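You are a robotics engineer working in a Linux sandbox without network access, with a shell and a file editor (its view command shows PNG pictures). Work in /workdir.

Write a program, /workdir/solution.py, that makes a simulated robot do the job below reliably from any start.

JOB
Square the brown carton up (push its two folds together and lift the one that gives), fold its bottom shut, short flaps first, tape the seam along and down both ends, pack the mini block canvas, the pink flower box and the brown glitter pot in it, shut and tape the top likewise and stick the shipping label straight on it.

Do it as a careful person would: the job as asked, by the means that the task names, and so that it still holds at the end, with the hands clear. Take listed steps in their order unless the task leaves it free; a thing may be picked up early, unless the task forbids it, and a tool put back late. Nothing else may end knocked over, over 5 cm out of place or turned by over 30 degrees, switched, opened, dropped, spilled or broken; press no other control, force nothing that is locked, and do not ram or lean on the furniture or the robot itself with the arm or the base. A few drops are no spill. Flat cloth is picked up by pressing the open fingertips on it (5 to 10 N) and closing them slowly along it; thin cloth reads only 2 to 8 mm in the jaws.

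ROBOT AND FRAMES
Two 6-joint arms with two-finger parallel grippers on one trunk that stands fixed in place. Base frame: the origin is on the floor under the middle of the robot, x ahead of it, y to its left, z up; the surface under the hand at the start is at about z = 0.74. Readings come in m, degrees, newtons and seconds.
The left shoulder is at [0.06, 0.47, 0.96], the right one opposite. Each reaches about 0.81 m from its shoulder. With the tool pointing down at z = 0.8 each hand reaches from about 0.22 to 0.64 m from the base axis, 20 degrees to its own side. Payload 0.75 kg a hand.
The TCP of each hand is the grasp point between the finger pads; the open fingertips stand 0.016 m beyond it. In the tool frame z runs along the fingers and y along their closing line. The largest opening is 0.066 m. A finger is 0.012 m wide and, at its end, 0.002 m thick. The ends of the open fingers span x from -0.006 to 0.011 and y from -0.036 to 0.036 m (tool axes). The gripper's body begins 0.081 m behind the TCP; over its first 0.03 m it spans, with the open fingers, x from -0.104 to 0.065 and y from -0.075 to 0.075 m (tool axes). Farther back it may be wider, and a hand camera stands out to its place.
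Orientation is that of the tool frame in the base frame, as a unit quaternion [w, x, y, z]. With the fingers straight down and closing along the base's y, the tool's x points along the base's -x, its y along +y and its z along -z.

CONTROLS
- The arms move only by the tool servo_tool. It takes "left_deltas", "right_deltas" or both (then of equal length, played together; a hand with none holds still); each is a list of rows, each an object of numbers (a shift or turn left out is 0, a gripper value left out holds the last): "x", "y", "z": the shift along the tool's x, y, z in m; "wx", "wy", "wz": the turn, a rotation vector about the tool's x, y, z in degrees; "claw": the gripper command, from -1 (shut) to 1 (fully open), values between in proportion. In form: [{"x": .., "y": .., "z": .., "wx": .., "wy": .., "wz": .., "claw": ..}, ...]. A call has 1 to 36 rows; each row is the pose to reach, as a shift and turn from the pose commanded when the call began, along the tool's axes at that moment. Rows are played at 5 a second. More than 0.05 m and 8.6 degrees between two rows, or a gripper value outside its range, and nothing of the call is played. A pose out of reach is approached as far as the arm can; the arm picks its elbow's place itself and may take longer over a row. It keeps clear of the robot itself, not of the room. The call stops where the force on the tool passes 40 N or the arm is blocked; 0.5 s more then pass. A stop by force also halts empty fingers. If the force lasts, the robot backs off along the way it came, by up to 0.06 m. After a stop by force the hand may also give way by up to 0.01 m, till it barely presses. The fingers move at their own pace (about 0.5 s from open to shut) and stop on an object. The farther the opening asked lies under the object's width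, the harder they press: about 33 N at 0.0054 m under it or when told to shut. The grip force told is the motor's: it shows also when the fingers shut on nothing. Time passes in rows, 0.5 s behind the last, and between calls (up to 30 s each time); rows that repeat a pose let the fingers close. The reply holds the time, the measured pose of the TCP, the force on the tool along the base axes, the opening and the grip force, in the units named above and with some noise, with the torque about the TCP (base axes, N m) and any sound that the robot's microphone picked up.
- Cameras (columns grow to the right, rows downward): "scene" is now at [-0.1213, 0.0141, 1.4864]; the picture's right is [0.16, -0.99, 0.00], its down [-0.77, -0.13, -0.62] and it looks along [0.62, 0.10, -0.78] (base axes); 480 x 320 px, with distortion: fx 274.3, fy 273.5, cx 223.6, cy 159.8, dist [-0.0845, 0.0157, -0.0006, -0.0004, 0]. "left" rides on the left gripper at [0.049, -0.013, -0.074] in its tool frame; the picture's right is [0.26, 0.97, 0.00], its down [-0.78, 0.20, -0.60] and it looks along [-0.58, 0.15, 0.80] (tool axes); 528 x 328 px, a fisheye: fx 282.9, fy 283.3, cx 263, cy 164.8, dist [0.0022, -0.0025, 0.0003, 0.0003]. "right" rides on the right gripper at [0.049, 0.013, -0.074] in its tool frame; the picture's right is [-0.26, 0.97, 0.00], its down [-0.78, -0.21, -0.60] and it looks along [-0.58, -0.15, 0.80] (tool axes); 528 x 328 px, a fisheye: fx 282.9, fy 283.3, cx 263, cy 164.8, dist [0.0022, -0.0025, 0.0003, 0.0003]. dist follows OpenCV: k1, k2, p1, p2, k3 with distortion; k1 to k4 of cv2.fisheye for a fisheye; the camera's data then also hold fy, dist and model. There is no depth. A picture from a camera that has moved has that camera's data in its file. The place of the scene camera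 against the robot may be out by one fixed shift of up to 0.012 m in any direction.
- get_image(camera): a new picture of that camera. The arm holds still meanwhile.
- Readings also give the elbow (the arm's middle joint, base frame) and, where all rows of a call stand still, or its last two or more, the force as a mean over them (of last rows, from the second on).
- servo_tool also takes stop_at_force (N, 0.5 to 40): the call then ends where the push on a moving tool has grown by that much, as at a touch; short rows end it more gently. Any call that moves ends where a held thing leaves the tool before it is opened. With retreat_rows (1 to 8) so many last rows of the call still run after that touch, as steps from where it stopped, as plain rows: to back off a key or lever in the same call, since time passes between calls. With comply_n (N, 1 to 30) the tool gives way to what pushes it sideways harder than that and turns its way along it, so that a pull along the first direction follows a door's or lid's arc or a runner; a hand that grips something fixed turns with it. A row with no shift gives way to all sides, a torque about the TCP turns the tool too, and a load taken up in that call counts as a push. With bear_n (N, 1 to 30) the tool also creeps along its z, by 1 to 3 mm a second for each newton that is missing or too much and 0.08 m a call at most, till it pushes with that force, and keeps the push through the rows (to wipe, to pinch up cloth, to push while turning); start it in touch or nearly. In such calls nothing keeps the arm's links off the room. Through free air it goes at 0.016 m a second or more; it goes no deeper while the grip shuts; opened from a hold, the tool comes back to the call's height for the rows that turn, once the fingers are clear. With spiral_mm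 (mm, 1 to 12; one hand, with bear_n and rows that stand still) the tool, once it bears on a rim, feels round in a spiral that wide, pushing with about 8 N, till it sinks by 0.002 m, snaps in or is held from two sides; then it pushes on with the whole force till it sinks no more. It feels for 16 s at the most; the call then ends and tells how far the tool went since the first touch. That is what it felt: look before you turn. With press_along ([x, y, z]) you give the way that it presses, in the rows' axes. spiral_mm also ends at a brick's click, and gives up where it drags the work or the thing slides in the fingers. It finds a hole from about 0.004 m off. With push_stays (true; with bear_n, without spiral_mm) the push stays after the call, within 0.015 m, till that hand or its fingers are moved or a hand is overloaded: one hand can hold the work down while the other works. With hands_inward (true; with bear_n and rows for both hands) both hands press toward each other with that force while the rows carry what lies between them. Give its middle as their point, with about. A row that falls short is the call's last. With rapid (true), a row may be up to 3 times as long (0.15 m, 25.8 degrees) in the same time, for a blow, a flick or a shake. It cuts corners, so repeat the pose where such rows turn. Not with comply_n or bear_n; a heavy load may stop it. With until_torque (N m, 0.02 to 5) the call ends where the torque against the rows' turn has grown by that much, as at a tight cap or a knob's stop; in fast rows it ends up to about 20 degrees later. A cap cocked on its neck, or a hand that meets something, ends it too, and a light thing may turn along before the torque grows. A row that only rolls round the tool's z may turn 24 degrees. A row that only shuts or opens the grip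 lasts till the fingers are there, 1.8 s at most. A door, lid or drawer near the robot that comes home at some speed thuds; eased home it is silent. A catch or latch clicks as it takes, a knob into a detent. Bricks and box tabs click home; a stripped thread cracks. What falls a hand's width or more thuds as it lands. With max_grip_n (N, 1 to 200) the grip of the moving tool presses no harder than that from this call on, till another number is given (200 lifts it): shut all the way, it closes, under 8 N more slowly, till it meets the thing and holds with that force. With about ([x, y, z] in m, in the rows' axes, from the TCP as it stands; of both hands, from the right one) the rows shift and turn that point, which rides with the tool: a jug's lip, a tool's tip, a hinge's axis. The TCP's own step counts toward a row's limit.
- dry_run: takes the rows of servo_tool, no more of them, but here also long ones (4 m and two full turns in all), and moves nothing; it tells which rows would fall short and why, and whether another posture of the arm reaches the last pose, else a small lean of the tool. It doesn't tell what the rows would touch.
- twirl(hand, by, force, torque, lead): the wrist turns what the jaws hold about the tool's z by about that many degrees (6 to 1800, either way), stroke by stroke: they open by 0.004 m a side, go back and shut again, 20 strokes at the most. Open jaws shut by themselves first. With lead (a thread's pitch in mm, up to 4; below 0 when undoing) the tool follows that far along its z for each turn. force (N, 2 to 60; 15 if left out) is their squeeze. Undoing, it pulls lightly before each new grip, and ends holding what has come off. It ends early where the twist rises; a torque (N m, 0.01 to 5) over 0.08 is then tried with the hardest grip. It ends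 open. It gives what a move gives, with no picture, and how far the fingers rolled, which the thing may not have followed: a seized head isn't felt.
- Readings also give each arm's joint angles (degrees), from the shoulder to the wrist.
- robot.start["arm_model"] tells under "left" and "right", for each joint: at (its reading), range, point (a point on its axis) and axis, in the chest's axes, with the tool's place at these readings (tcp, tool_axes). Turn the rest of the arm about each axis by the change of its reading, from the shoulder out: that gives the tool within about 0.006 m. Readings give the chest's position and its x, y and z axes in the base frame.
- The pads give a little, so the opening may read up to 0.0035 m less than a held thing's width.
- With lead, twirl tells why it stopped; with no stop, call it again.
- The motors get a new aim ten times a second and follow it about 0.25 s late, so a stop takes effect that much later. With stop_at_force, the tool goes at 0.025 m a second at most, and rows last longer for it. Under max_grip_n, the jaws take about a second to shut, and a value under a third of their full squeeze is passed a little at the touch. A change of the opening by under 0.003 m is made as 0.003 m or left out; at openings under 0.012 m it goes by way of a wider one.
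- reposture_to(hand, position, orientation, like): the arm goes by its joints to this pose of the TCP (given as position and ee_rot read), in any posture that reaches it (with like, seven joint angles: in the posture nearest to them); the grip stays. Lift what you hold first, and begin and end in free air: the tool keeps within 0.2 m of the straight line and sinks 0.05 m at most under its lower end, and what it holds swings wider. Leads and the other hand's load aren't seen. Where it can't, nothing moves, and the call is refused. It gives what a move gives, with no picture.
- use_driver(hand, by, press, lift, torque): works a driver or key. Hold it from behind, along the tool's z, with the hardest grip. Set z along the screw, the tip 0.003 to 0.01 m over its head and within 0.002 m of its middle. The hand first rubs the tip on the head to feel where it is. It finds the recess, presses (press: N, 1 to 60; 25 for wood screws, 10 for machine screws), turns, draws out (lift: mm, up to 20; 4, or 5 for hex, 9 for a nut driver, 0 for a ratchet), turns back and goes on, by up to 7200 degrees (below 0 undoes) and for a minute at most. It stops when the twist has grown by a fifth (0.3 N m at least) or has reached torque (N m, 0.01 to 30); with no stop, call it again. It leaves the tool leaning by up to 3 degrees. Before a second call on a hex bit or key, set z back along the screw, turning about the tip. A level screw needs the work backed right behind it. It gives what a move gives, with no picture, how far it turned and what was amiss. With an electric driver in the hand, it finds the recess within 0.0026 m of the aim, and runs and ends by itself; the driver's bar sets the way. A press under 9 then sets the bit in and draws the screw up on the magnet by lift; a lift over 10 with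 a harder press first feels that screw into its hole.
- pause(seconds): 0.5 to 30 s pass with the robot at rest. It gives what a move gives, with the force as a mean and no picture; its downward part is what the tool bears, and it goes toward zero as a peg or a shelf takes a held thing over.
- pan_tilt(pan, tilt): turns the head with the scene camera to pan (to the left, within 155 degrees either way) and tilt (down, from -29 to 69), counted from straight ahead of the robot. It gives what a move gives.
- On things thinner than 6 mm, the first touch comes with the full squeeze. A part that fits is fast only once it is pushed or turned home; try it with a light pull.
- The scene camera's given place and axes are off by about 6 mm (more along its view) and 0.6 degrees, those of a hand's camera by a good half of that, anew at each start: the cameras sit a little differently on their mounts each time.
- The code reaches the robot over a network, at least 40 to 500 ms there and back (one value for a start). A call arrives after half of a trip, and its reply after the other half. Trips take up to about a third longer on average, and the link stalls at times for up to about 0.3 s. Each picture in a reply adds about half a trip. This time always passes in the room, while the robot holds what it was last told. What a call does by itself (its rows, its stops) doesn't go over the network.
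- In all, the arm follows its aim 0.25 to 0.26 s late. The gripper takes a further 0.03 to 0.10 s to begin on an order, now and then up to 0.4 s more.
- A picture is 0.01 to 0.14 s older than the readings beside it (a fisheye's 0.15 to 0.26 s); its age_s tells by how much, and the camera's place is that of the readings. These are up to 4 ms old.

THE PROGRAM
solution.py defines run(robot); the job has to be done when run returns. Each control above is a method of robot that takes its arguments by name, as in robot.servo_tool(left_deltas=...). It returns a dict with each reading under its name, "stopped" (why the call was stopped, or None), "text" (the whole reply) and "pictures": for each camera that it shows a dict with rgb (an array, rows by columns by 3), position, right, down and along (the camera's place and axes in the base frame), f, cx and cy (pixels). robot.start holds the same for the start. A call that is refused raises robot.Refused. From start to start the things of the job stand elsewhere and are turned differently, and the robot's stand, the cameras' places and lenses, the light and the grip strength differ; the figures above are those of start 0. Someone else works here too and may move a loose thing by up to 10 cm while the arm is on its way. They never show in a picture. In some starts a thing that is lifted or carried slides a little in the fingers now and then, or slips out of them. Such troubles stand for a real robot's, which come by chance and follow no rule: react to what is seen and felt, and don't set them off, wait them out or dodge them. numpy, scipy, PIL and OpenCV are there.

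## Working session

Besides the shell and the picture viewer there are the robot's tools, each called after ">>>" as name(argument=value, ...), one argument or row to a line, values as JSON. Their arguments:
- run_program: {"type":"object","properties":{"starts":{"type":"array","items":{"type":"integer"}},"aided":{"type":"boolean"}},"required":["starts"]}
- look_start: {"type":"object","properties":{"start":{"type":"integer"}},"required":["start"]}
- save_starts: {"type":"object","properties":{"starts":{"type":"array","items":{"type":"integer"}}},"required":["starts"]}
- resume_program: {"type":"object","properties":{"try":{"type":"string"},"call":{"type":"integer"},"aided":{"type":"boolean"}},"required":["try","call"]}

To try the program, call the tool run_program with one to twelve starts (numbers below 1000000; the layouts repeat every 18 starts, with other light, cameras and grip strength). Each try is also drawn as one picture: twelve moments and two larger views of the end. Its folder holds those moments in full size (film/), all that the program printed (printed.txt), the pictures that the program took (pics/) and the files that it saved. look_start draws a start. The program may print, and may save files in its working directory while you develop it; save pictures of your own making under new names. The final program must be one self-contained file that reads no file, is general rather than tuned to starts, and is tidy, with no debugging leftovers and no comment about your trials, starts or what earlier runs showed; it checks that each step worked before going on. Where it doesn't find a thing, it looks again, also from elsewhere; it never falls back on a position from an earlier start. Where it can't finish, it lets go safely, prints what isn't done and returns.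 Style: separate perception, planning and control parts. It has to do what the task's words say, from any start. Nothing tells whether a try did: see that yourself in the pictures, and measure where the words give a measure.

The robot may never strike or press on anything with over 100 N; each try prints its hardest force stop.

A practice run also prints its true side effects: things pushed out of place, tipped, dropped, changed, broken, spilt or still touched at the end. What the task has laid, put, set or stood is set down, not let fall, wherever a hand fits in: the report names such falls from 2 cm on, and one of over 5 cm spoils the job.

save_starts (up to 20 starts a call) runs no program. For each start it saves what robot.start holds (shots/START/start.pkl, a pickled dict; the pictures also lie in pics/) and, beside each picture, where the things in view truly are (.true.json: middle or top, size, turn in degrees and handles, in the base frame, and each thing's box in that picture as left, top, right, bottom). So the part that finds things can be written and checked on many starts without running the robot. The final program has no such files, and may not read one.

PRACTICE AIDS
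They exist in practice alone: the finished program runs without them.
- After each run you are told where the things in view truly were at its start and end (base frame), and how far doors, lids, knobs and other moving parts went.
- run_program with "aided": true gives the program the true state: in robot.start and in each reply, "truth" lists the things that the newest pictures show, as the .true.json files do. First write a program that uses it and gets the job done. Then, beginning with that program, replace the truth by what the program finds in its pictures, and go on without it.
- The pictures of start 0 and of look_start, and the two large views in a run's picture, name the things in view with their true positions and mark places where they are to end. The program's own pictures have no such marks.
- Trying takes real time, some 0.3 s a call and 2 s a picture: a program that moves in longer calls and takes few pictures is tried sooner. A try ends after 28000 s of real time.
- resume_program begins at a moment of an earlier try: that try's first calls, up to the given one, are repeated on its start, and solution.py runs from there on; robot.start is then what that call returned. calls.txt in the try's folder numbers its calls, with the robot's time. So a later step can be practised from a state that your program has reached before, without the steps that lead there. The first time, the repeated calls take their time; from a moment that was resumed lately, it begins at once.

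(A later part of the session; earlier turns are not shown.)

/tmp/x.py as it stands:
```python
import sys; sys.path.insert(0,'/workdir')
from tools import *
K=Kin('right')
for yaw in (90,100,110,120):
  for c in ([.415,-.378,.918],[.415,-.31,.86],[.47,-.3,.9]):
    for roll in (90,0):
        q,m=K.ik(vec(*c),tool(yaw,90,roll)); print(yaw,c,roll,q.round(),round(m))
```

```bash
cd /workdir && cat src/job.py
```

```text
# ======================================================================================
# The job
# ======================================================================================

# Where each hand's camera looks at the flat carton from, and how the hand is rolled, to show the errors of all joints.
CALIBRATION_EYES = {
    "right": [((0.27, -0.40, 1.03), 60), ((0.25, -0.32, 0.98), -60), ((0.24, -0.16, 0.99), 60), ((0.48, -0.21, 1.0), 30),
              ((0.45, -0.15, 1.04), -30), ((0.33, -0.25, 1.1), 0), ((0.42, -0.45, 0.98), 0), ((0.46, -0.45, 0.93), -60)],
    "left": [((0.32, 0.15, 0.99), -60), ((0.39, 0.09, 1.06), -60), ((0.23, 0.04, 1.0), -60), ((0.24, 0.01, 1.03), 60),
             ((0.34, 0.05, 1.0), 0), ((0.51, 0.10, 0.99), 30), ((0.42, 0.10, 0.95), -30), ((0.30, 0.10, 1.12), 90)]}
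MIDDLE = vec(0.48, -0.15, TABLE)
TRIES = 5


class Worker:
    """Looks for things, and takes the hands along plans."""

    def __init__(self, robot):
        self.bot = Bot(robot)
        self.planner = Planner(self.bot.arms)
        self.table, self.head, self.things = {}, np.zeros(6), {}

    @property
    def carton(self):
        return self.things[CARTON]

    def note(self, name, thing):
        self.things[name] = thing
        self.planner.things[name] = thing.blocks()
        return thing

    def shot(self, camera):
        view = self.bot.picture(camera)
        if camera in HANDS:
            return Shot(view.on_arm(self.bot.arms[camera]), self.table[camera])
        arms = [self.planner.body(hand, self.bot.posture(hand), self.bot.gap(hand)) for hand in HANDS]
        return Shot(view.moved(self.head), self.table[camera], arms)

    def spot(self, name, shot, span=0.12, turn=24):
        """The thing if the shot shows it, else None."""
        thing, score = locate(shot, self.things[name], span, turn)
        return self.note(name, thing) if score > 0.3 else None

    def find(self, name, span=0.12, turn=24):
        """Looks for a thing with the head, then with the hands out of the way, then with the hands' cameras."""
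        if self.spot(name, self.shot("scene"), span, turn):
            return self.things[name]
        self.park()
        if self.spot(name, self.shot("scene"), max(span, 0.3), 90):
            return self.things[name]
        for hand, x in itertools.product(HANDS, (0.3, 0.45)):
            pose = looking(hand, vec(x, 0.3 * SIDE[hand] - 0.1, 1.12), at_height(self.things[name].p, TABLE))
            if hand in self.table and self.planner.worth([leg(**{hand: pose})]) > 0:
                self.go(hand, [pose])
                found = self.spot(name, self.shot(hand), 0.25, 90)
                self.park(hand)
                if found:
                    return found
        raise Trouble(f"the {name} is nowhere to be seen")

    def sure(self, thing, *rivals):
        """How far the head's picture shows a thing rather than any of its rivals."""
        shot = self.shot("scene").masked(thing.colour)
        return min(favours(shot, thing, rival) for rival in rivals)

    def recognise(self, *cartons):
        """Looks which of these the carton is like now."""
        shot = self.shot("scene")
        self.note(CARTON, max((locate(shot, carton, 0.12, 24) for carton in cartons), key=lambda found: found[1])[0])

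    def back_off(self, hand, *offsets):
        """Shifts a hand as far as it reaches."""
        with contextlib.suppress(Trouble):
            self.bot.shift(hand, *offsets, step=0.015)

    def lift_out(self):
        """If the right hand reaches down into the carton, takes it straight up out of it."""
        aim, box = self.bot.aim("right"), self.carton.blocks()[0]
        if aim.R[2, 2] < -0.85 and box.distance(aim.p[None])[0] < 0:
            if not len(self.planner.load["right"]):
                self.bot.grip("right", OPEN)
            self.back_off("right", Z * (corners(box)[:, 2].max() + 0.06 - aim.p[2]))

    def let_go(self):
        """Takes the empty hands off whatever they touch, and parks them."""
        hands = [hand for hand in HANDS if not len(self.planner.load[hand])]
        for hand in hands:
            if self.planner.clearance(hand, [self.bot.posture(hand)], OPEN) < 0.015:
                back = -self.bot.aim(hand).R[:, 2] * 0.03
                self.back_off(hand, back + Z * 0.005, back + Z * 0.06)
        self.park(*hands)

    def go(self, hand, poses):
        """Takes the hand round all things to the first of the poses, in a posture that suits the others too."""
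        bot, planner = self.bot, self.planner
        end, gap = planner.track(hand, poses, bot.posture(hand)).joints[0], poses[0].gap
        other = planner.body(OTHER[hand], bot.posture(OTHER[hand]), OPEN)
        for _ in range(5 if bot.arms[hand].margin(end) > -2 else 0):
            why = bot.travel(hand, planner.route(hand, bot.posture(hand), end, OPEN if gap is None else gap, other), gap)
            if not why and np.abs(bot.readings(hand) + bot.arms[hand].offset - end).max() < 8:
                return
            bot.resync(hand)
            if not bot.now["stopped"] and planner.clearance(hand, [bot.posture(hand), end], OPEN) > 0.06:
                with contextlib.suppress(Trouble):
                    bot.swing_to(hand, end)
        raise Trouble(f"the {hand} hand does not get to {np.round(poses[0].p, 2)}")

    def park(self, *hands):
        for hand in hands or HANDS:
            if np.linalg.norm(self.bot.aim(hand).p - HOME[hand].p) > 0.01:
                self.go(hand, [HOME[hand]])

    def approach(self, plan):
        for hand, poses in joined(plan).items():
            self.go(hand, poses)

    def follow(self, plan, **options):
        """Takes the hands through the legs of a plan."""
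        for ways, pace in plan:
            why = self.bot.move(**ways, **pace, **options)
            if why:
                raise Trouble(f"a hand was stopped ({why})")

    def choose(self, options, make, ignore=()):
        """The plan for the best of the options."""
        value, arguments = self.planner.best(options, make, ignore)
        if value < -0.5:
            raise Trouble("the hands have no room or no reach for it")
        return arguments

    def begin(self, name, make):
        """Brings the hands to the start of the plan make(thing), and returns the plan once the thing is still there."""
        thing = self.find(name)
        for _ in range(4):
            plan = make(thing)
            self.approach(plan)
            old, thing = thing, self.find(name)
            if moved(old, thing) < 0.012:
                return make(thing)
        raise Trouble(f"the {name} keeps moving")


class Job(Worker):
    """The steps of the job; each ends with a check that it has worked."""

    def __init__(self, robot):
        super().__init__(robot)
        self.slip = self.gun_home = self.taken = self.label_skew = None
        self.failures, self.gape, self.drift = 0, 0.0, 0.0

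    def attempt(self, step, *arguments):
        """Does a step, and again after a failure, from hands that are empty and clear."""
        for self.failures in range(TRIES):
            try:
                return step(*arguments)
            except Trouble as trouble:
                last = trouble
                self.recover()
        raise last

    @property
    def aside(self):
        """Once a step has failed twice, it is aimed a little to either side."""
        return (0, 0, 0.007, -0.007, 0)[self.failures]

    def recover(self):
        for action in (self.withdraw_gun, self.lift_out, self.put_item_back, self.let_go, self.put_gun_back, self.park):
            with contextlib.suppress(Trouble):
                action()

    def look_round(self):
        """Finds the things on the table, and how the arms and the cameras are off."""
        self.bot.call("pan_tilt", pan=-10, tilt=48)
        self.planner.things["unseen"] = [Block.spanning((0.62, -1, 0), (1, 1, 1.0)), Block.spanning((0, -1, 0), (1, 1, 0.84))]
        self.park()
        self.table["scene"] = table_colour([self.bot.picture("scene")])
        self.things = {CARTON: Flat(MIDDLE, 90), GUN: Gun.lying(MIDDLE - Y * 0.33, 0),
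                       LABEL: Label(at_height(MIDDLE + Y * 0.3, Label.FED), 0), LEAFLET: Leaflet(MIDDLE + X * 0.18, 0)}
        self.things.update({name: Item(MIDDLE + Y * 0.25, 0, name) for name in ITEMS})
        self.spot(LEAFLET, self.shot("scene"), 0.22, 32)
        self.calibrate()
        shot = self.shot("scene")
        self.spot(LEAFLET, shot)
        for name in (GUN, LABEL) + ITEMS:
            if not self.spot(name, shot, 0.3, 90 if name in ITEMS else 60):
                self.find(name, 0.4, 90)
        del self.planner.things["unseen"]

    def calibrate(self):
        for _ in range(3):
            flat, views = self.find(CARTON, 0.26, 60), {hand: [] for hand in HANDS}
            for hand, eyes in CALIBRATION_EYES.items():
                for eye, roll in eyes:
                    pose = looking(hand, vec(*eye), flat.p, roll)
                    if self.planner.worth([leg(**{hand: pose})], ("unseen",)) > 0:
                        self.go(hand, [pose])
                        views[hand].append(self.bot.picture(hand))
                self.park(hand)
                self.table[hand] = table_colour(views[hand])
            scene = Shot(self.bot.picture("scene"), self.table["scene"])
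            if moved(flat, self.find(CARTON)) < 0.005:
                arms, head, fit = calibrate(flat, scene, {hand: [Shot(v, self.table[hand]) for v in views[hand]] for hand in HANDS})
                if fit > 0.55:
                    self.bot.arms.update(arms)
                    self.head = head
                    return
        raise Trouble("the cameras' pictures do not agree")

    def make_room(self):
        """Moves items that are in the way, and slides the flat carton to where both hands get at its folds."""
        for _ in range(4):
            flat = self.find(CARTON)
            goal, room = clearing(self.planner, flat, [self.find(name, turn=90) for name in ITEMS])
            blocking = [self.things[name] for name in ITEMS if leeway(self.things[name], *room) < 0.008]
            for item in sorted(blocking, key=lambda item: -item.p[1]):
                self.move_item("left", item.name, [(cost, p, yaw) for cost, p, yaw in OUT_OF_THE_WAY
                                                   if leeway(item._replace(p=p, yaw=yaw), *room) > 0.025])
            if moved(flat, goal) > 0.008:
                self.drag_carton(goal)
            elif not blocking:
                return

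    def drag_carton(self, goal):
        """One hand hardly turns the carton as it slides it, so for a turn both take part if they can."""
        turn = abs(wrap(goal.yaw - self.carton.yaw))
        options = [(lean / 100 + 0.5 * (turn > 12), lean, {"right": 0.0}) for lean in (0, 6, 12)]
        if turn > 12 and isinstance(self.carton, Flat):
            options += [(0, 12, {"left": spot, "right": spot - 0.23}) for spot in (0.13, 0.155)]
        how = self.choose(options, lambda *how: dragging(self.carton, goal, *how), (CARTON, "table"))
        self.follow(self.begin(CARTON, lambda carton: dragging(carton, goal, *how))[1:])
        self.note(CARTON, goal)
        self.park()
        self.find(CARTON)

    def take_item(self, hand, name, how_for):
        """Grips an item; how_for(item) tells how, and that is returned."""
        for _ in range(4):
            old = self.find(name, turn=90)
            how = how_for(old)
            self.approach(picking(hand, old, *how))
            item = self.spot(name, self.shot(hand), 0.035, 12)
            if item and moved(old, item) < 0.02:
                self.follow(picking(hand, item, *how)[1:])
                self.bot.grip(hand, 0.0, 7, 8)
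                if self.holds(hand, item):
                    grasp = grasp_of(item, *how)._replace(gap=None)
                    self.taken = hand, item, grasp
                    self.planner.load[hand] = (corners(item.blocks()[0]) - grasp.p) @ grasp.R
                    del self.planner.things[name]
                    return how
                self.release(hand)
            self.park(hand)
        raise Trouble(f"the {hand} hand gets no hold of the {name}")

    def holds(self, hand, item):
        return abs(self.bot.gap(hand) + 0.002 - item.size[1]) < 0.007

    def release(self, hand, rise=0.07):
        self.taken, self.planner.load[hand] = None, np.zeros((0, 3))
        self.bot.grip(hand, OPEN, 4)
        self.bot.shift(hand, Z * rise, step=0.018)

    def put_item_back(self):
        """If a hand was stopped with an item, sets that down where it was taken."""
        if self.taken:
            hand, item, grasp = self.taken
            if self.bot.gap(hand) > 0.02:
                self.go(hand, [shifted(grasp, Z * 0.048)])
                self.follow([leg(**{hand: grasp}, step=0.012, hold=2)])
            self.note(item.name, item)
            self.release(hand)

    def move_item(self, hand, name, places):
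        goals = []

        def how_for(item):
            value, (goal, *how) = moving(self.planner, hand, item, places)
            if value < -0.5:
                raise Trouble(f"the {hand} hand has no room or no reach for the {name}")
            goals.append(goal)
            return how

        how = self.take_item(hand, name, how_for)
        self.follow(carrying(hand, self.things[name], goals[-1], *how))
        self.note(name, goals[-1])
        self.release(hand)
        self.park(hand)

    def square(self):
        """Squares the carton up; if a try has left it partly open, it is first pressed flat again."""
        if self.gape:
            self.drag_carton(Flat(at_height(self.carton.p + Y * 0.03 * sin(self.carton.angle), TABLE), self.carton.yaw))
        self.make_room()
        options = [(abs(spot) * 3 + k / 10, spot, SQUARING_GOAL + by)
                   for spot in (0, 0.02, -0.02, 0.035, -0.035) for k, by in enumerate((ZERO, Y * 0.015, -Y * 0.012, -X * 0.015))]
        spot, goal = self.choose(options, lambda *how: squaring(self.carton, *how), ("table", CARTON))
        plan, flat = self.begin(CARTON, lambda flat: squaring(flat, spot, goal, gape=self.gape)), self.carton
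        try:
            self.follow(plan[:1])
            lifts = [self.feel_table(hand, plan[1].ways[hand][0]) for hand in HANDS]
            self.open_up(flat, squaring(flat, spot, goal, lifts, self.gape)[2:])
            self.note(CARTON, Carton.opened(goal, 90, 88))
        finally:
            self.let_go()
            self.recognise(flat, *(Carton.opened(goal, 90, angle) for angle in range(15, 101, 8)))
        if self.carton.angle < 68:
            raise Trouble("the carton does not stay square")

    def open_up(self, flat, plan):
        self.gape = 0.0025
        try:
            self.follow(plan[:3], despite=STRAINING)
            if self.sure(Carton.opened(flat.fold, flat.yaw, 30), tilted(flat, 12)) < 0:
                raise Trouble("the right fold does not give")
< truncated lines 315-356 >
...(Carton.resting(LYING_SPOT, 92, self.carton.up, self.carton.angle, self.carton.flaps))
        if not self.shift_carton(up, site):
            raise Trouble("the hands have no room or no reach to turn the carton over")

    def turn_up(self, up):
        for _ in range(5):
            if self.carton.up != up:
                self.turn_over()
        if self.carton.up != up:
            raise Trouble("the carton does not turn over")

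    def straighten(self, site):
        """Brings the carton to a site, unless it is near there and the hands reach all of the site's plans where it is."""
        carton = self.find(CARTON)
        if min(apart(carton.p, place) for place in site.places) > 0.04 or suitability(self.planner, carton, site) < 0.2:
            self.shift_carton(carton.up, site)

    def stayed(self, carton):
        """Whether the carton is still where it was, as it is if its flaps gave way to the hands."""
        return moved(carton, self.find(CARTON)) < 0.03

    def short_flaps(self):
        return dict(zip(HANDS, self.carton.flaps[self.carton.upper, "short"]))

    def note_short_flap(self, side, angle):
        return self.note(CARTON, self.carton.folded("short", *{**self.short_flaps(), side: angle}.values()))

    def fold_short_flaps(self):
        """Pushes each short flap in and creases it, unless that has been done."""
        self.straighten(FOLDING)
        for side in HANDS:
            if self.short_flaps()[side] < 50:
                self.follow(self.begin(CARTON, lambda carton: folding_short(carton, side)), despite=SPRINGING)
                if not self.stayed(self.note_short_flap(side, 45)):
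                    self.note_short_flap(side, 0)
                    raise Trouble(f"the {side} short flap does not give")
                self.note_short_flap(side, 55)
        self.park("left")
        for side in reversed(HANDS):
            if self.short_flaps()[side] < 90:
                self.follow(self.begin(CARTON, lambda carton: creasing(carton, SIDE[side]))[1:], despite=SPRINGING)
                self.note_short_flap(side, 96)
        self.park()
        carton, shot = self.find(CARTON), self.shot("scene")
        angles = [short_flap_angle(shot, carton, SIDE[side]) for side in HANDS]
        if min(angles) < 85 and self.failures < 2:
            self.note(CARTON, carton.folded("short", *angles))
            raise Trouble("a short flap does not stay folded")

    def fold_long_flaps(self):
        self.straighten(TAPING)
        self.follow(self.begin(CARTON, folding_long)[1:], despite=SPRINGING)
        carton = self.note(CARTON, self.carton.folded("long", 48, 48))
        self.park()
        if not self.stayed(carton) or self.sure(self.carton, self.carton.folded("long", 0, 48), self.carton.folded("long", 0, 0)) < 0:
            self.note(CARTON, self.carton.folded("long", 0, 0))
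            raise Trouble("the long flaps are not folded in")

    def hold_shut(self):
        self.follow(self.begin(CARTON, pressing_shut))
        if self.bot.where("left").p[2] - self.bot.aim("left").p[2] > 0.01:
            raise Trouble("the long flaps do not go down")
        self.note(CARTON, self.carton.folded("long", 90, 90))

    def carry_gun(self, slip):
        """Takes note of how the gun has slipped in the right hand, or with None that it has left it."""
        self.slip = slip
        if slip is None:
            self.bot.bear("right")
            self.planner.load["right"] = np.zeros((0, 3))
        else:
            held = Gun.held(*slip)
            self.bot.bear("right", Gun.WEIGHT, held.at(Gun.CENTRE), held.at(Gun.ROLLER))
            self.planner.load["right"] = np.vstack([block.points(0.03) for block in held.blocks()])
            self.planner.things.pop(GUN, None)

    def look_at_gun(self, drift=ZERO):
        """Looks how the gun lies in the hand, which is off by drift, and tells whether it can be worked with."""
        self.carry_gun(gun_slip(self.shot("scene"), shifted(self.bot.where("right"), drift), self.slip))
        return self.slip[1] < 8

    def take_gun(self):
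        for _ in range(5):
            old = self.find(GUN, turn=60)
            self.approach(taking_gun(old))
            gun = self.spot(GUN, self.shot("right"), 0.035, 12)
            if gun and moved(old, gun) < 0.02:
                self.gun_home = self.gun_home or gun
                self.follow(taking_gun(gun)[1:])
                self.bot.shift("right", Z * np.clip((self.bot.now["right_ft_force"][2] - 8) / 2500, 0, 0.003))
                self.bot.grip("right", 0.0, 4)
                self.carry_gun(np.zeros(3))
                if not self.bot.shift("right", Z * 0.035, step=0.012, hold=1) and self.look_at_gun() and self.slip[0] < 0.008:
                    return
                self.lay_gun(gun)
            self.park("right")
        raise Trouble("the right hand gets no hold of the tape gun")

    def lay_gun(self, place):
        if self.bot.gap("right") > 0.01:
            self.approach(laying_down(place, *self.slip))
            self.look_at_gun()
            plan = laying_down(place, *self.slip)
            self.follow(plan[:2])
            self.carry_gun(None)
            self.follow(plan[2:], despite=SPRINGING)
            self.note(GUN, place)
        self.carry_gun(None)
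        self.note(GUN, self.things[GUN])
        self.bot.grip("right", 0.053, 3)
        self.back_off("right", Z * 0.1)

    def withdraw_gun(self):
        """If the hand was stopped with the gun at the carton, takes the gun off it."""
        if self.slip is not None:
            s, z = self.roller()
            if abs(s) < END + 0.04 and -0.08 < z < 0.04:
                out = self.carton.along * np.copysign(0.03 * (z < 0), s)
                self.back_off("right", out, out + Z * (max(0.0, -z) + 0.05))

    def put_gun_back(self):
        """Lays the gun where it lay; while the carton has yet to be turned over, no nearer to it than leaves room for that."""
        if self.slip is None:
            return
        aside = np.clip(self.gun_home.p[1] + 0.5, 0, 0.08) if self.carton.up == "bottom" else 0.0
        place = self.gun_home.nudged((0, -aside, 0))
        for _ in range(3):
            if self.slip is not None:
                self.lay_gun(place)
            self.park("right")
            gun = self.find(GUN, turn=60)
            if apart(gun.p, place.p) < 0.03 and abs(wrap(gun.yaw - place.yaw)) < 18:
                return
            self.take_gun()
        raise Trouble("the tape gun is not back in its place")

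    def roll(self, places, step=0.006):
        """Takes the gun's roller through places; returns what was heard meanwhile."""
        self.bot.listen()
        aimed = self.carton._replace(p=self.carton.at(0, -self.drift, 0))
        self.follow([leg(right=[rolling(aimed, Gun.held(*self.slip), *place) for place in places], step=step, turn=4, hold=2)])
        return self.bot.listen()

    def roller(self):
        """How far along the seam and above the lid the gun's roller is, going by the arm's readings."""
        pose = self.bot.where("right")
        p = Gun.held(*self.slip).placed(pose.p, pose.R).at(Gun.ROLLER) - self.carton.at(0, 0, LID)
        return p @ self.carton.along, p[2]

    def roll_on_wall(self, places, slack, most):
        """Rolls along an end wall step by step. Where the gun gives by more than slack, the hand follows up to keep its push."""
        heard = ""
        for s, *rest in places:
            given = np.clip(ROLLED - abs(self.roller()[0]) - slack, 0, most)
            heard += self.roll([(s - np.copysign(given, s), *rest)])
        return heard

    def roll_down(self):
        """Rolls down the left end; again if too little tape was heard to come off, and from lower if the roller hung on the edge."""
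        lower = 0.0
        for again in range(3):
            if again:
                self.roll([(ROLLED + 0.008, self.roller()[1], 26)])
            heard = self.roll([(s, z - lower, *rest) for s, z, *rest in TAPE_WAY["meet"]])
            heard += self.roll_on_wall(TAPE_WAY["descend"][bool(lower):], 0.006, 0.016)
            if self.roller()[1] > -0.033:
                lower += 0.007
            elif again or heard.count("rip") >= 3:
                return

    def lay_tape(self):
        """Rolls tape up the right end, along the seam and down the left end, while the left hand holds the carton."""
        self.find(CARTON, 0.04, 8)
        self.approach(taping(self.carton, Gun.held(*self.slip)))
        self.roll(TAPE_WAY["come"], 0.015)
        if not self.look_at_gun():
            raise Trouble("the tape gun has slipped in the hand")
        self.drift = roller_drift(self.shot("scene"), self.bot.where("right"), self.slip) + self.aside
        self.roll(TAPE_WAY["come"][-1:])
        heard = self.roll_on_wall(TAPE_WAY["touch"] + TAPE_WAY["climb"], 0.008, 0.008)
        if (self.bot.where("right").p - self.bot.aim("right").p) @ self.carton.along > 0.025:
            raise Trouble("the carton gives way to the tape gun")
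        if "rip" not in heard + self.roll(TAPE_WAY["mount"]):
            raise Trouble("the tape does not stick")
        self.bot.shift("left", Z * 0.03 + self.carton.along * 0.015, step=0.01)
        self.follow([leg(left=holding_corner(self.carton, 0.03))])
        self.roll(TAPE_WAY["cross"])
        self.look_at_gun(np.cross(self.carton.along, Z) * (self.drift - 0.003))
        self.follow([leg(left=[holding_corner(self.carton, 0), holding_corner(self.carton, 0, 16)], step=0.008, hold=2)])
        self.roll(TAPE_WAY["round"])
        self.roll_down()
        cut = any("snap" in self.roll_on_wall([place], 0.016, 0.008) for place in TAPE_WAY["cut"])
        if "snap" not in self.roll(TAPE_WAY["leave"], 0.015) and not cut:
            raise Trouble("the tape is not cut")
        self.back_off("left", Z * 0.025 + self.carton.along * 0.02)
        self.park("left")

    def is_taped(self):
        """Whether the flaps stay shut, and tape shows all along the seam and on both ends."""
        carton, across = self.find(CARTON), np.cross(self.carton.along, Z)
        shot = self.shot("scene")
        found = [taped(shot, np.array([carton.at(s, 0, LID) for s in np.linspace(-0.1, 0.1, 11)]), across)]
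        for hand in HANDS:
            options = [(abs(far - 0.14) + abs(high - 0.06), far, high) for far in (0.14, 0.11, 0.17) for high in (0.06, 0.1, 0.14)]
            self.approach(at_tails(carton, hand, *self.choose(options, lambda *how: at_tails(carton, hand, *how))))
            tail = np.array([carton.at(SIDE[hand] * END, 0, LID - z) for z in np.arange(0.012, 0.08, 0.006)])
            found.append(taped(self.shot(hand), tail, across))
            self.park(hand)
        return found[0].min() > 0.2 and min(found[1][:5].min(), found[2][:5].min()) > 0.13

    def tape(self):
        self.straighten(TAPING)
        self.hold_shut()
        self.take_gun()
        self.lay_tape()
        self.put_gun_back()
        if not self.is_taped():
            raise Trouble("the tape is not all on")

    def is_packed(self, name):
        """Whether the right hand's camera sees an item in the carton."""
        carton = self.find(CARTON)
        self.go("right", [stowing(carton, self.things[name])[0].ways["right"][0]._replace(gap=OPEN)])
        shown = area_inside(self.shot("right"), carton, self.things[name].colour)
        self.park("right")
        return shown > 0.0008

    def pack(self, name):
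        """The left hand passes an item on by way of the table, and the right one sets it into the carton."""
        def how_for(item):
            turn = 15 - item.yaw if item.round else 180 * round((15 - item.yaw) / 180)
            return self.choose([(0, turn, STOWING_LEAN)], lambda *how: picking("right", item, *how), ITEMS)

        if self.failures and self.is_packed(name):
            self.planner.things.pop(name, None)
            return
        self.straighten(PACKING)
        for other in ITEMS:
            if other != name and other in self.planner.things and nearness(self.find(other, turn=90).blocks(), RELAY_ROOM) < 0:
                self.move_item("left", other, OUT_OF_THE_WAY)
        self.move_item("left", name, relays(self.planner, self.things[name]))
        self.take_item("right", name, how_for)
        start = self.bot.aim("right")
        self.follow([leg(right=shifted(start, Z * 0.04), step=0.012),
                     leg(right=start._replace(p=at_height(start.p, self.carton.p[2] + LEGS + 0.06)))])
        plan = stowing(self.find(CARTON), self.things[name], self.aside)
        self.follow(plan)
        self.release("right", (plan[0].ways["right"][0].p - self.bot.aim("right").p)[2])
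        if not self.is_packed(name):
            raise Trouble(f"the {name} is not seen in the carton")

    def take_label(self):
        self.straighten(LABELLING)
        label = self.find(LABEL)
        skew, = self.choose([(k / 10, -7.5 * k) for k in range(6)], lambda skew: taking_label(label, skew), (LABEL,))
        plan = self.begin(LABEL, lambda label: taking_label(label, skew))
        self.follow(plan[1:3])
        self.bot.grip("left", 0.0, 4)
        self.follow(plan[3:], despite=SPRINGING)
        if locate(self.shot("scene"), self.things[LABEL], 0.02, 8)[1] > 0.3:
            raise Trouble("the label is still on its feeder")
        self.label_skew = skew

    def stick_label(self):
        if self.label_skew is not None:
            plan = self.begin(CARTON, lambda carton: labelling(label_on(carton), self.label_skew))
            self.label_skew = None
            self.follow(plan, despite=SPRINGING)
        self.park()
        carton = self.find(CARTON)
        self.note(LABEL, label_on(carton))
        label = self.spot(LABEL, self.shot("scene"), 0.04, 20)
        if not label or abs(wrap(label.yaw - carton.yaw)) > 6:
            raise Trouble("the label is not seen straight on the carton")

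    def steps(self):
        """Each step: what it is called, its method and its arguments."""
        def shutting(end):
            return [(f"fold the short {end} flaps", self.fold_short_flaps), (f"fold the long {end} flaps", self.fold_long_flaps),
                    (f"tape the {end}", self.tape)]

        return [("find the things", self.look_round), ("square the carton up", self.square),
                ("stand it bottom up", self.turn_up, "bottom"), *shutting("bottom"), ("turn it over", self.turn_up, "top"),
                *((f"pack the {name}", self.pack, name) for name in ITEMS), *shutting("top"),
                ("take the label", self.take_label), ("stick the label on", self.stick_label)]


def run(robot):
    job = Job(robot)
    steps = job.steps()
    for k, (_, *step) in enumerate(steps):
        try:
            job.attempt(*step)
        except Trouble as trouble:
            print(f"Stopped, because {trouble}. Not done: " + ", ".join(words for words, *_ in steps[k:]) + ".")
            return
    print("The job is done.")
```

```bash
cd /workdir && sed -n 312,358p src/job.py; cat sh.sh; cat dev/x.py
```

```text
            self.follow(plan[:3], despite=STRAINING)
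            if self.sure(Carton.opened(flat.fold, flat.yaw, 30), tilted(flat, 12)) < 0:
                raise Trouble("the right fold does not give")
            self.follow(plan[3:], despite=STRAINING)
        except Trouble:
            self.back_off("left", Z * 0.005, heading(flat.yaw) * 0.04 + Z * 0.05)
            self.follow(unhooking(self.bot.aim("right"), flat.yaw))
            raise

    def feel_table(self, hand, pose):
        """How much higher than reckoned the table is for a hand that should just touch it in this pose."""
        self.follow([leg(**{hand: shifted(pose, Z * 0.01)}, step=0.012, hold=2)])
        force = self.bot.now[hand + "_ft_force"][2]
        for z in np.arange(0.006, -0.012, -0.002):
            self.follow([leg(**{hand: shifted(pose, Z * z)}, hold=1)])
            rise = self.bot.now[hand + "_ft_force"][2] - max(force, 3)
            if rise > 7:
                return max(self.bot.where(hand).p[2] - pose.p[2], z + rise / 4500)
        raise Trouble(f"the {hand} hand does not feel the table")

    def shift_carton(self, up, site, least=-0.5):
        """Lifts the carton by its ends and sets it down at a site, with that side up; not if that is worth less than least."""
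        carton = self.find(CARTON)
        value, (goal, *how) = best_hug(self.planner, carton, up, site)
        if value < least:
            return False
        plan = self.begin(CARTON, lambda carton: hugging(carton, goal, *how))
        try:
            self.follow(plan)
            self.note(CARTON, goal)
        finally:
            self.let_go()
            self.recognise(goal, carton._replace(angle=90))
        return True

    def turn_over(self):
        """Gives the carton a quarter turn; if the hands hardly reach for that, they first bring it to a better place."""
        up = NEXT_UP[self.carton.up]
        site = LYING if up == "front" else FOLDING
        if self.shift_carton(up, site, 0.2):
            return
        if up == "front":
            self.shift_carton("bottom", FOLDING)
        elif apart(self.carton.p, LYING_SPOT) > 0.04:
            self.drag_carton(Carton.resting(LYING_SPOT, 92, self.carton.up, self.carton.angle, self.carton.flaps))
        if not self.shift_carton(up, site):
            raise Trouble("the hands have no room or no reach to turn the carton over")
#!/bin/bash
# sh.sh RUN from-pattern [width]: compact log from a pattern on
awk "/$2/,0" runs/$1/log.txt | sed 's/  */ /g; s/\. / /g; s/\.\]/]/g; s/\[ /[/g; s/0\.0/.0/g; s/0\.\([1-9]\)/.\1/g; s/stopped in //; s/; the comm.*//; s/ bw=92//; s/ [lr]w=88//g' | grep -v "left the tool" | cut -c1-${3:-100}
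TRIES=3
def run(robot):
    j=start(robot); j.do(*ALL)
```

```bash
cd /workdir && for s in 1 8 11 12 15 17; do echo "== $s"; ./sh.sh 109_start$s "TROUBLE|STEP" 150 | grep -B1 TROUBLE | grep -v '^--'; done
```

```text
== 1
TROUBLE n=455 t=856 the hands have no room or no reach for it
== 8
TROUBLE n=182 t=390 a short flap does not stay folded
 tape [85 88 66 67 69 71 69 72 69 0 -1 -1]
TROUBLE n=357 t=755 the tape is not all on
 tape [82 74 53 52 50 47 42 42 42 35 34 33]
TROUBLE n=764 t=1614 the tape is not all on
== 11
TROUBLE n=404 t=856 the hands have no room or no reach for it
== 12
TROUBLE n=488 t=898 the brown glitter pot is not seen in the carton
 see n=495 er pot [.445 -.199] 0 s.81 err[36 -11 -41] 0
TROUBLE n=495 t=906 the left hand has no room or no reach for the brown glitter pot
 see n=518 er pot [.454 -.181] 0 s.84 err[38 -9 -41] 0
TROUBLE n=518 t=949 the left hand has no room or no reach for the brown glitter pot
== 15
TROUBLE n=428 t=795 the hands have no room or no reach for it
== 17
TROUBLE n=145 t=276 a short flap does not stay folded
 roll [.138 .01 40 1 ] -> [144 -4 8] [-2 -24 -10] rip
TROUBLE n=245 t=471 the right hand does not reach [.31 .08 1.04]
 tape [90 88 85 68 68 14 0 0 0 -1 0 -1]
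TROUBLE n=357 t=685 the tape is not all on
 tape [88 89 91 65 65 64 62 61 42 -1 -1 1]
TROUBLE n=435 t=828 the tape is not all on
```

```bash
cd /workdir && for s in 1 11 15; do echo "== $s"; ./sh.sh 109_start$s "." 130 | grep -B7 -A8 TROUBLE | grep -v '^--'; done
```

```text
== 1
 see n=434 er pot [.419 .2 ] -20 s.76 err[4 -3 0] 0
 see n=436 er pot* [.42 .203] -20 s.86 err[5 -0 0] 0
 see n=446 er pot [.332 .013] 0 s.76 err[3 -1 0] 0
 choose .34 [np.float64(15.0), 12] 0s
 see n=448 er pot* [.33 .013] 0 s.70 err[1 -1 0] 0
 see n=455 er pot [.281 -.042] 0 s.79 err[4 -1 0] 0
 choose -1.48 [np.float64(15.0), 12] 0s
TROUBLE n=455 t=856 the hands have no room or no reach for it
 recovered n=455
 see n=456 carton [.383 -.183] 98 s.84 err[1 1 2] -0 tilt0 bBf=90 fBf=90 rBf=90
 inside {'teal': 6, 'pink': 17, 'orange': 7}
 see n=460 carton [.383 -.183] 98 s.84 err[1 1 2] -0 tilt0 bBf=90 rBf=90
 see n=461 er pot [.282 -.042] 0 s.79 err[5 -1 0] 0
 see n=463 er pot* [.281 -.039] 0 s.82 err[4 2 0] 0
 see n=474 er pot [.336 .031] -225 s.80 err[3 -1 0] 0
 choose 1.0 [np.float64(24.0), 12] 0s
== 11
 see n=383 er pot [.418 .242] -20 s.79 err[0 6 0] 0
 see n=385 er pot* [.418 .243] -20 s.86 err[0 7 0] 0
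 see n=395 er pot [.333 .013] 0 s.79 err[1 4 0] 0
 choose .35 [np.float64(15.0), 12] 0s
 see n=397 er pot* [.332 .015] 0 s.75 err[-0 6 0] 0
 see n=404 er pot [.287 -.037] 0 s.79 err[2 4 0] 0
 choose -2.0 [np.float64(15.0), 12] 0s
TROUBLE n=404 t=856 the hands have no room or no reach for it
 recovered n=404
 see n=405 carton [.383 -.183] 98 s.79 err[1 7 2] 1 tilt0 bBf=90 fBf=90 rBf=90
 inside {'teal': 11, 'pink': 20, 'orange': 7}
 see n=409 carton [.383 -.184] 98 s.79 err[1 7 2] 1 tilt0 bBf=90 rBf=90
 see n=410 er pot [.287 -.037] 0 s.79 err[2 4 0] 0
 see n=412 er pot* [.288 -.035] 0 s.86 err[3 6 0] 0
 see n=423 er pot [.337 .033] -225 s.81 err[1 4 0] 0
 choose 1.0 [np.float64(24.0), 12] 0s
== 15
 see n=407 er box [.321 .189] -61 s.51 err[-6 4 0] 0
 see n=409 er box* [.321 .187] -60 s.64 err[-6 2 0] 1
 see n=419 er box [.334 .016] 1 s.38 err[-6 2 0] 2
 choose 1.0 [0, 12] 0s
 see n=421 er box* [.337 .014] -0 s.69 err[-3 -0 0] 1
 see n=428 er box [.35 .11] 4 s.41 err[-7 3 0] -1
 choose -14.11 [0, 12] 0s
TROUBLE n=428 t=795 the hands have no room or no reach for it
 recovered n=428
 see n=429 carton [.384 -.181] 98 s.87 err[-6 4 2] 1 tilt0 fBf=90 rBf=91
 inside {'teal': 2, 'pink': 2, 'orange': 2}
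 see n=433 carton [.384 -.181] 98 s.87 err[-6 4 2] 0 tilt0 bBf=90 rBf=91
 see n=434 er pot [.443 .074] 0 s.81 err[-6 3 0] 0
 see n=435 er box [.35 .11] 5 s.39 err[-7 3 0] -0
 see n=437 er box* [.351 .108] 5 s.86 err[-6 1 0] -0
 see n=447 er box [.332 .015] -0 s.38 err[-6 2 0] 1
```

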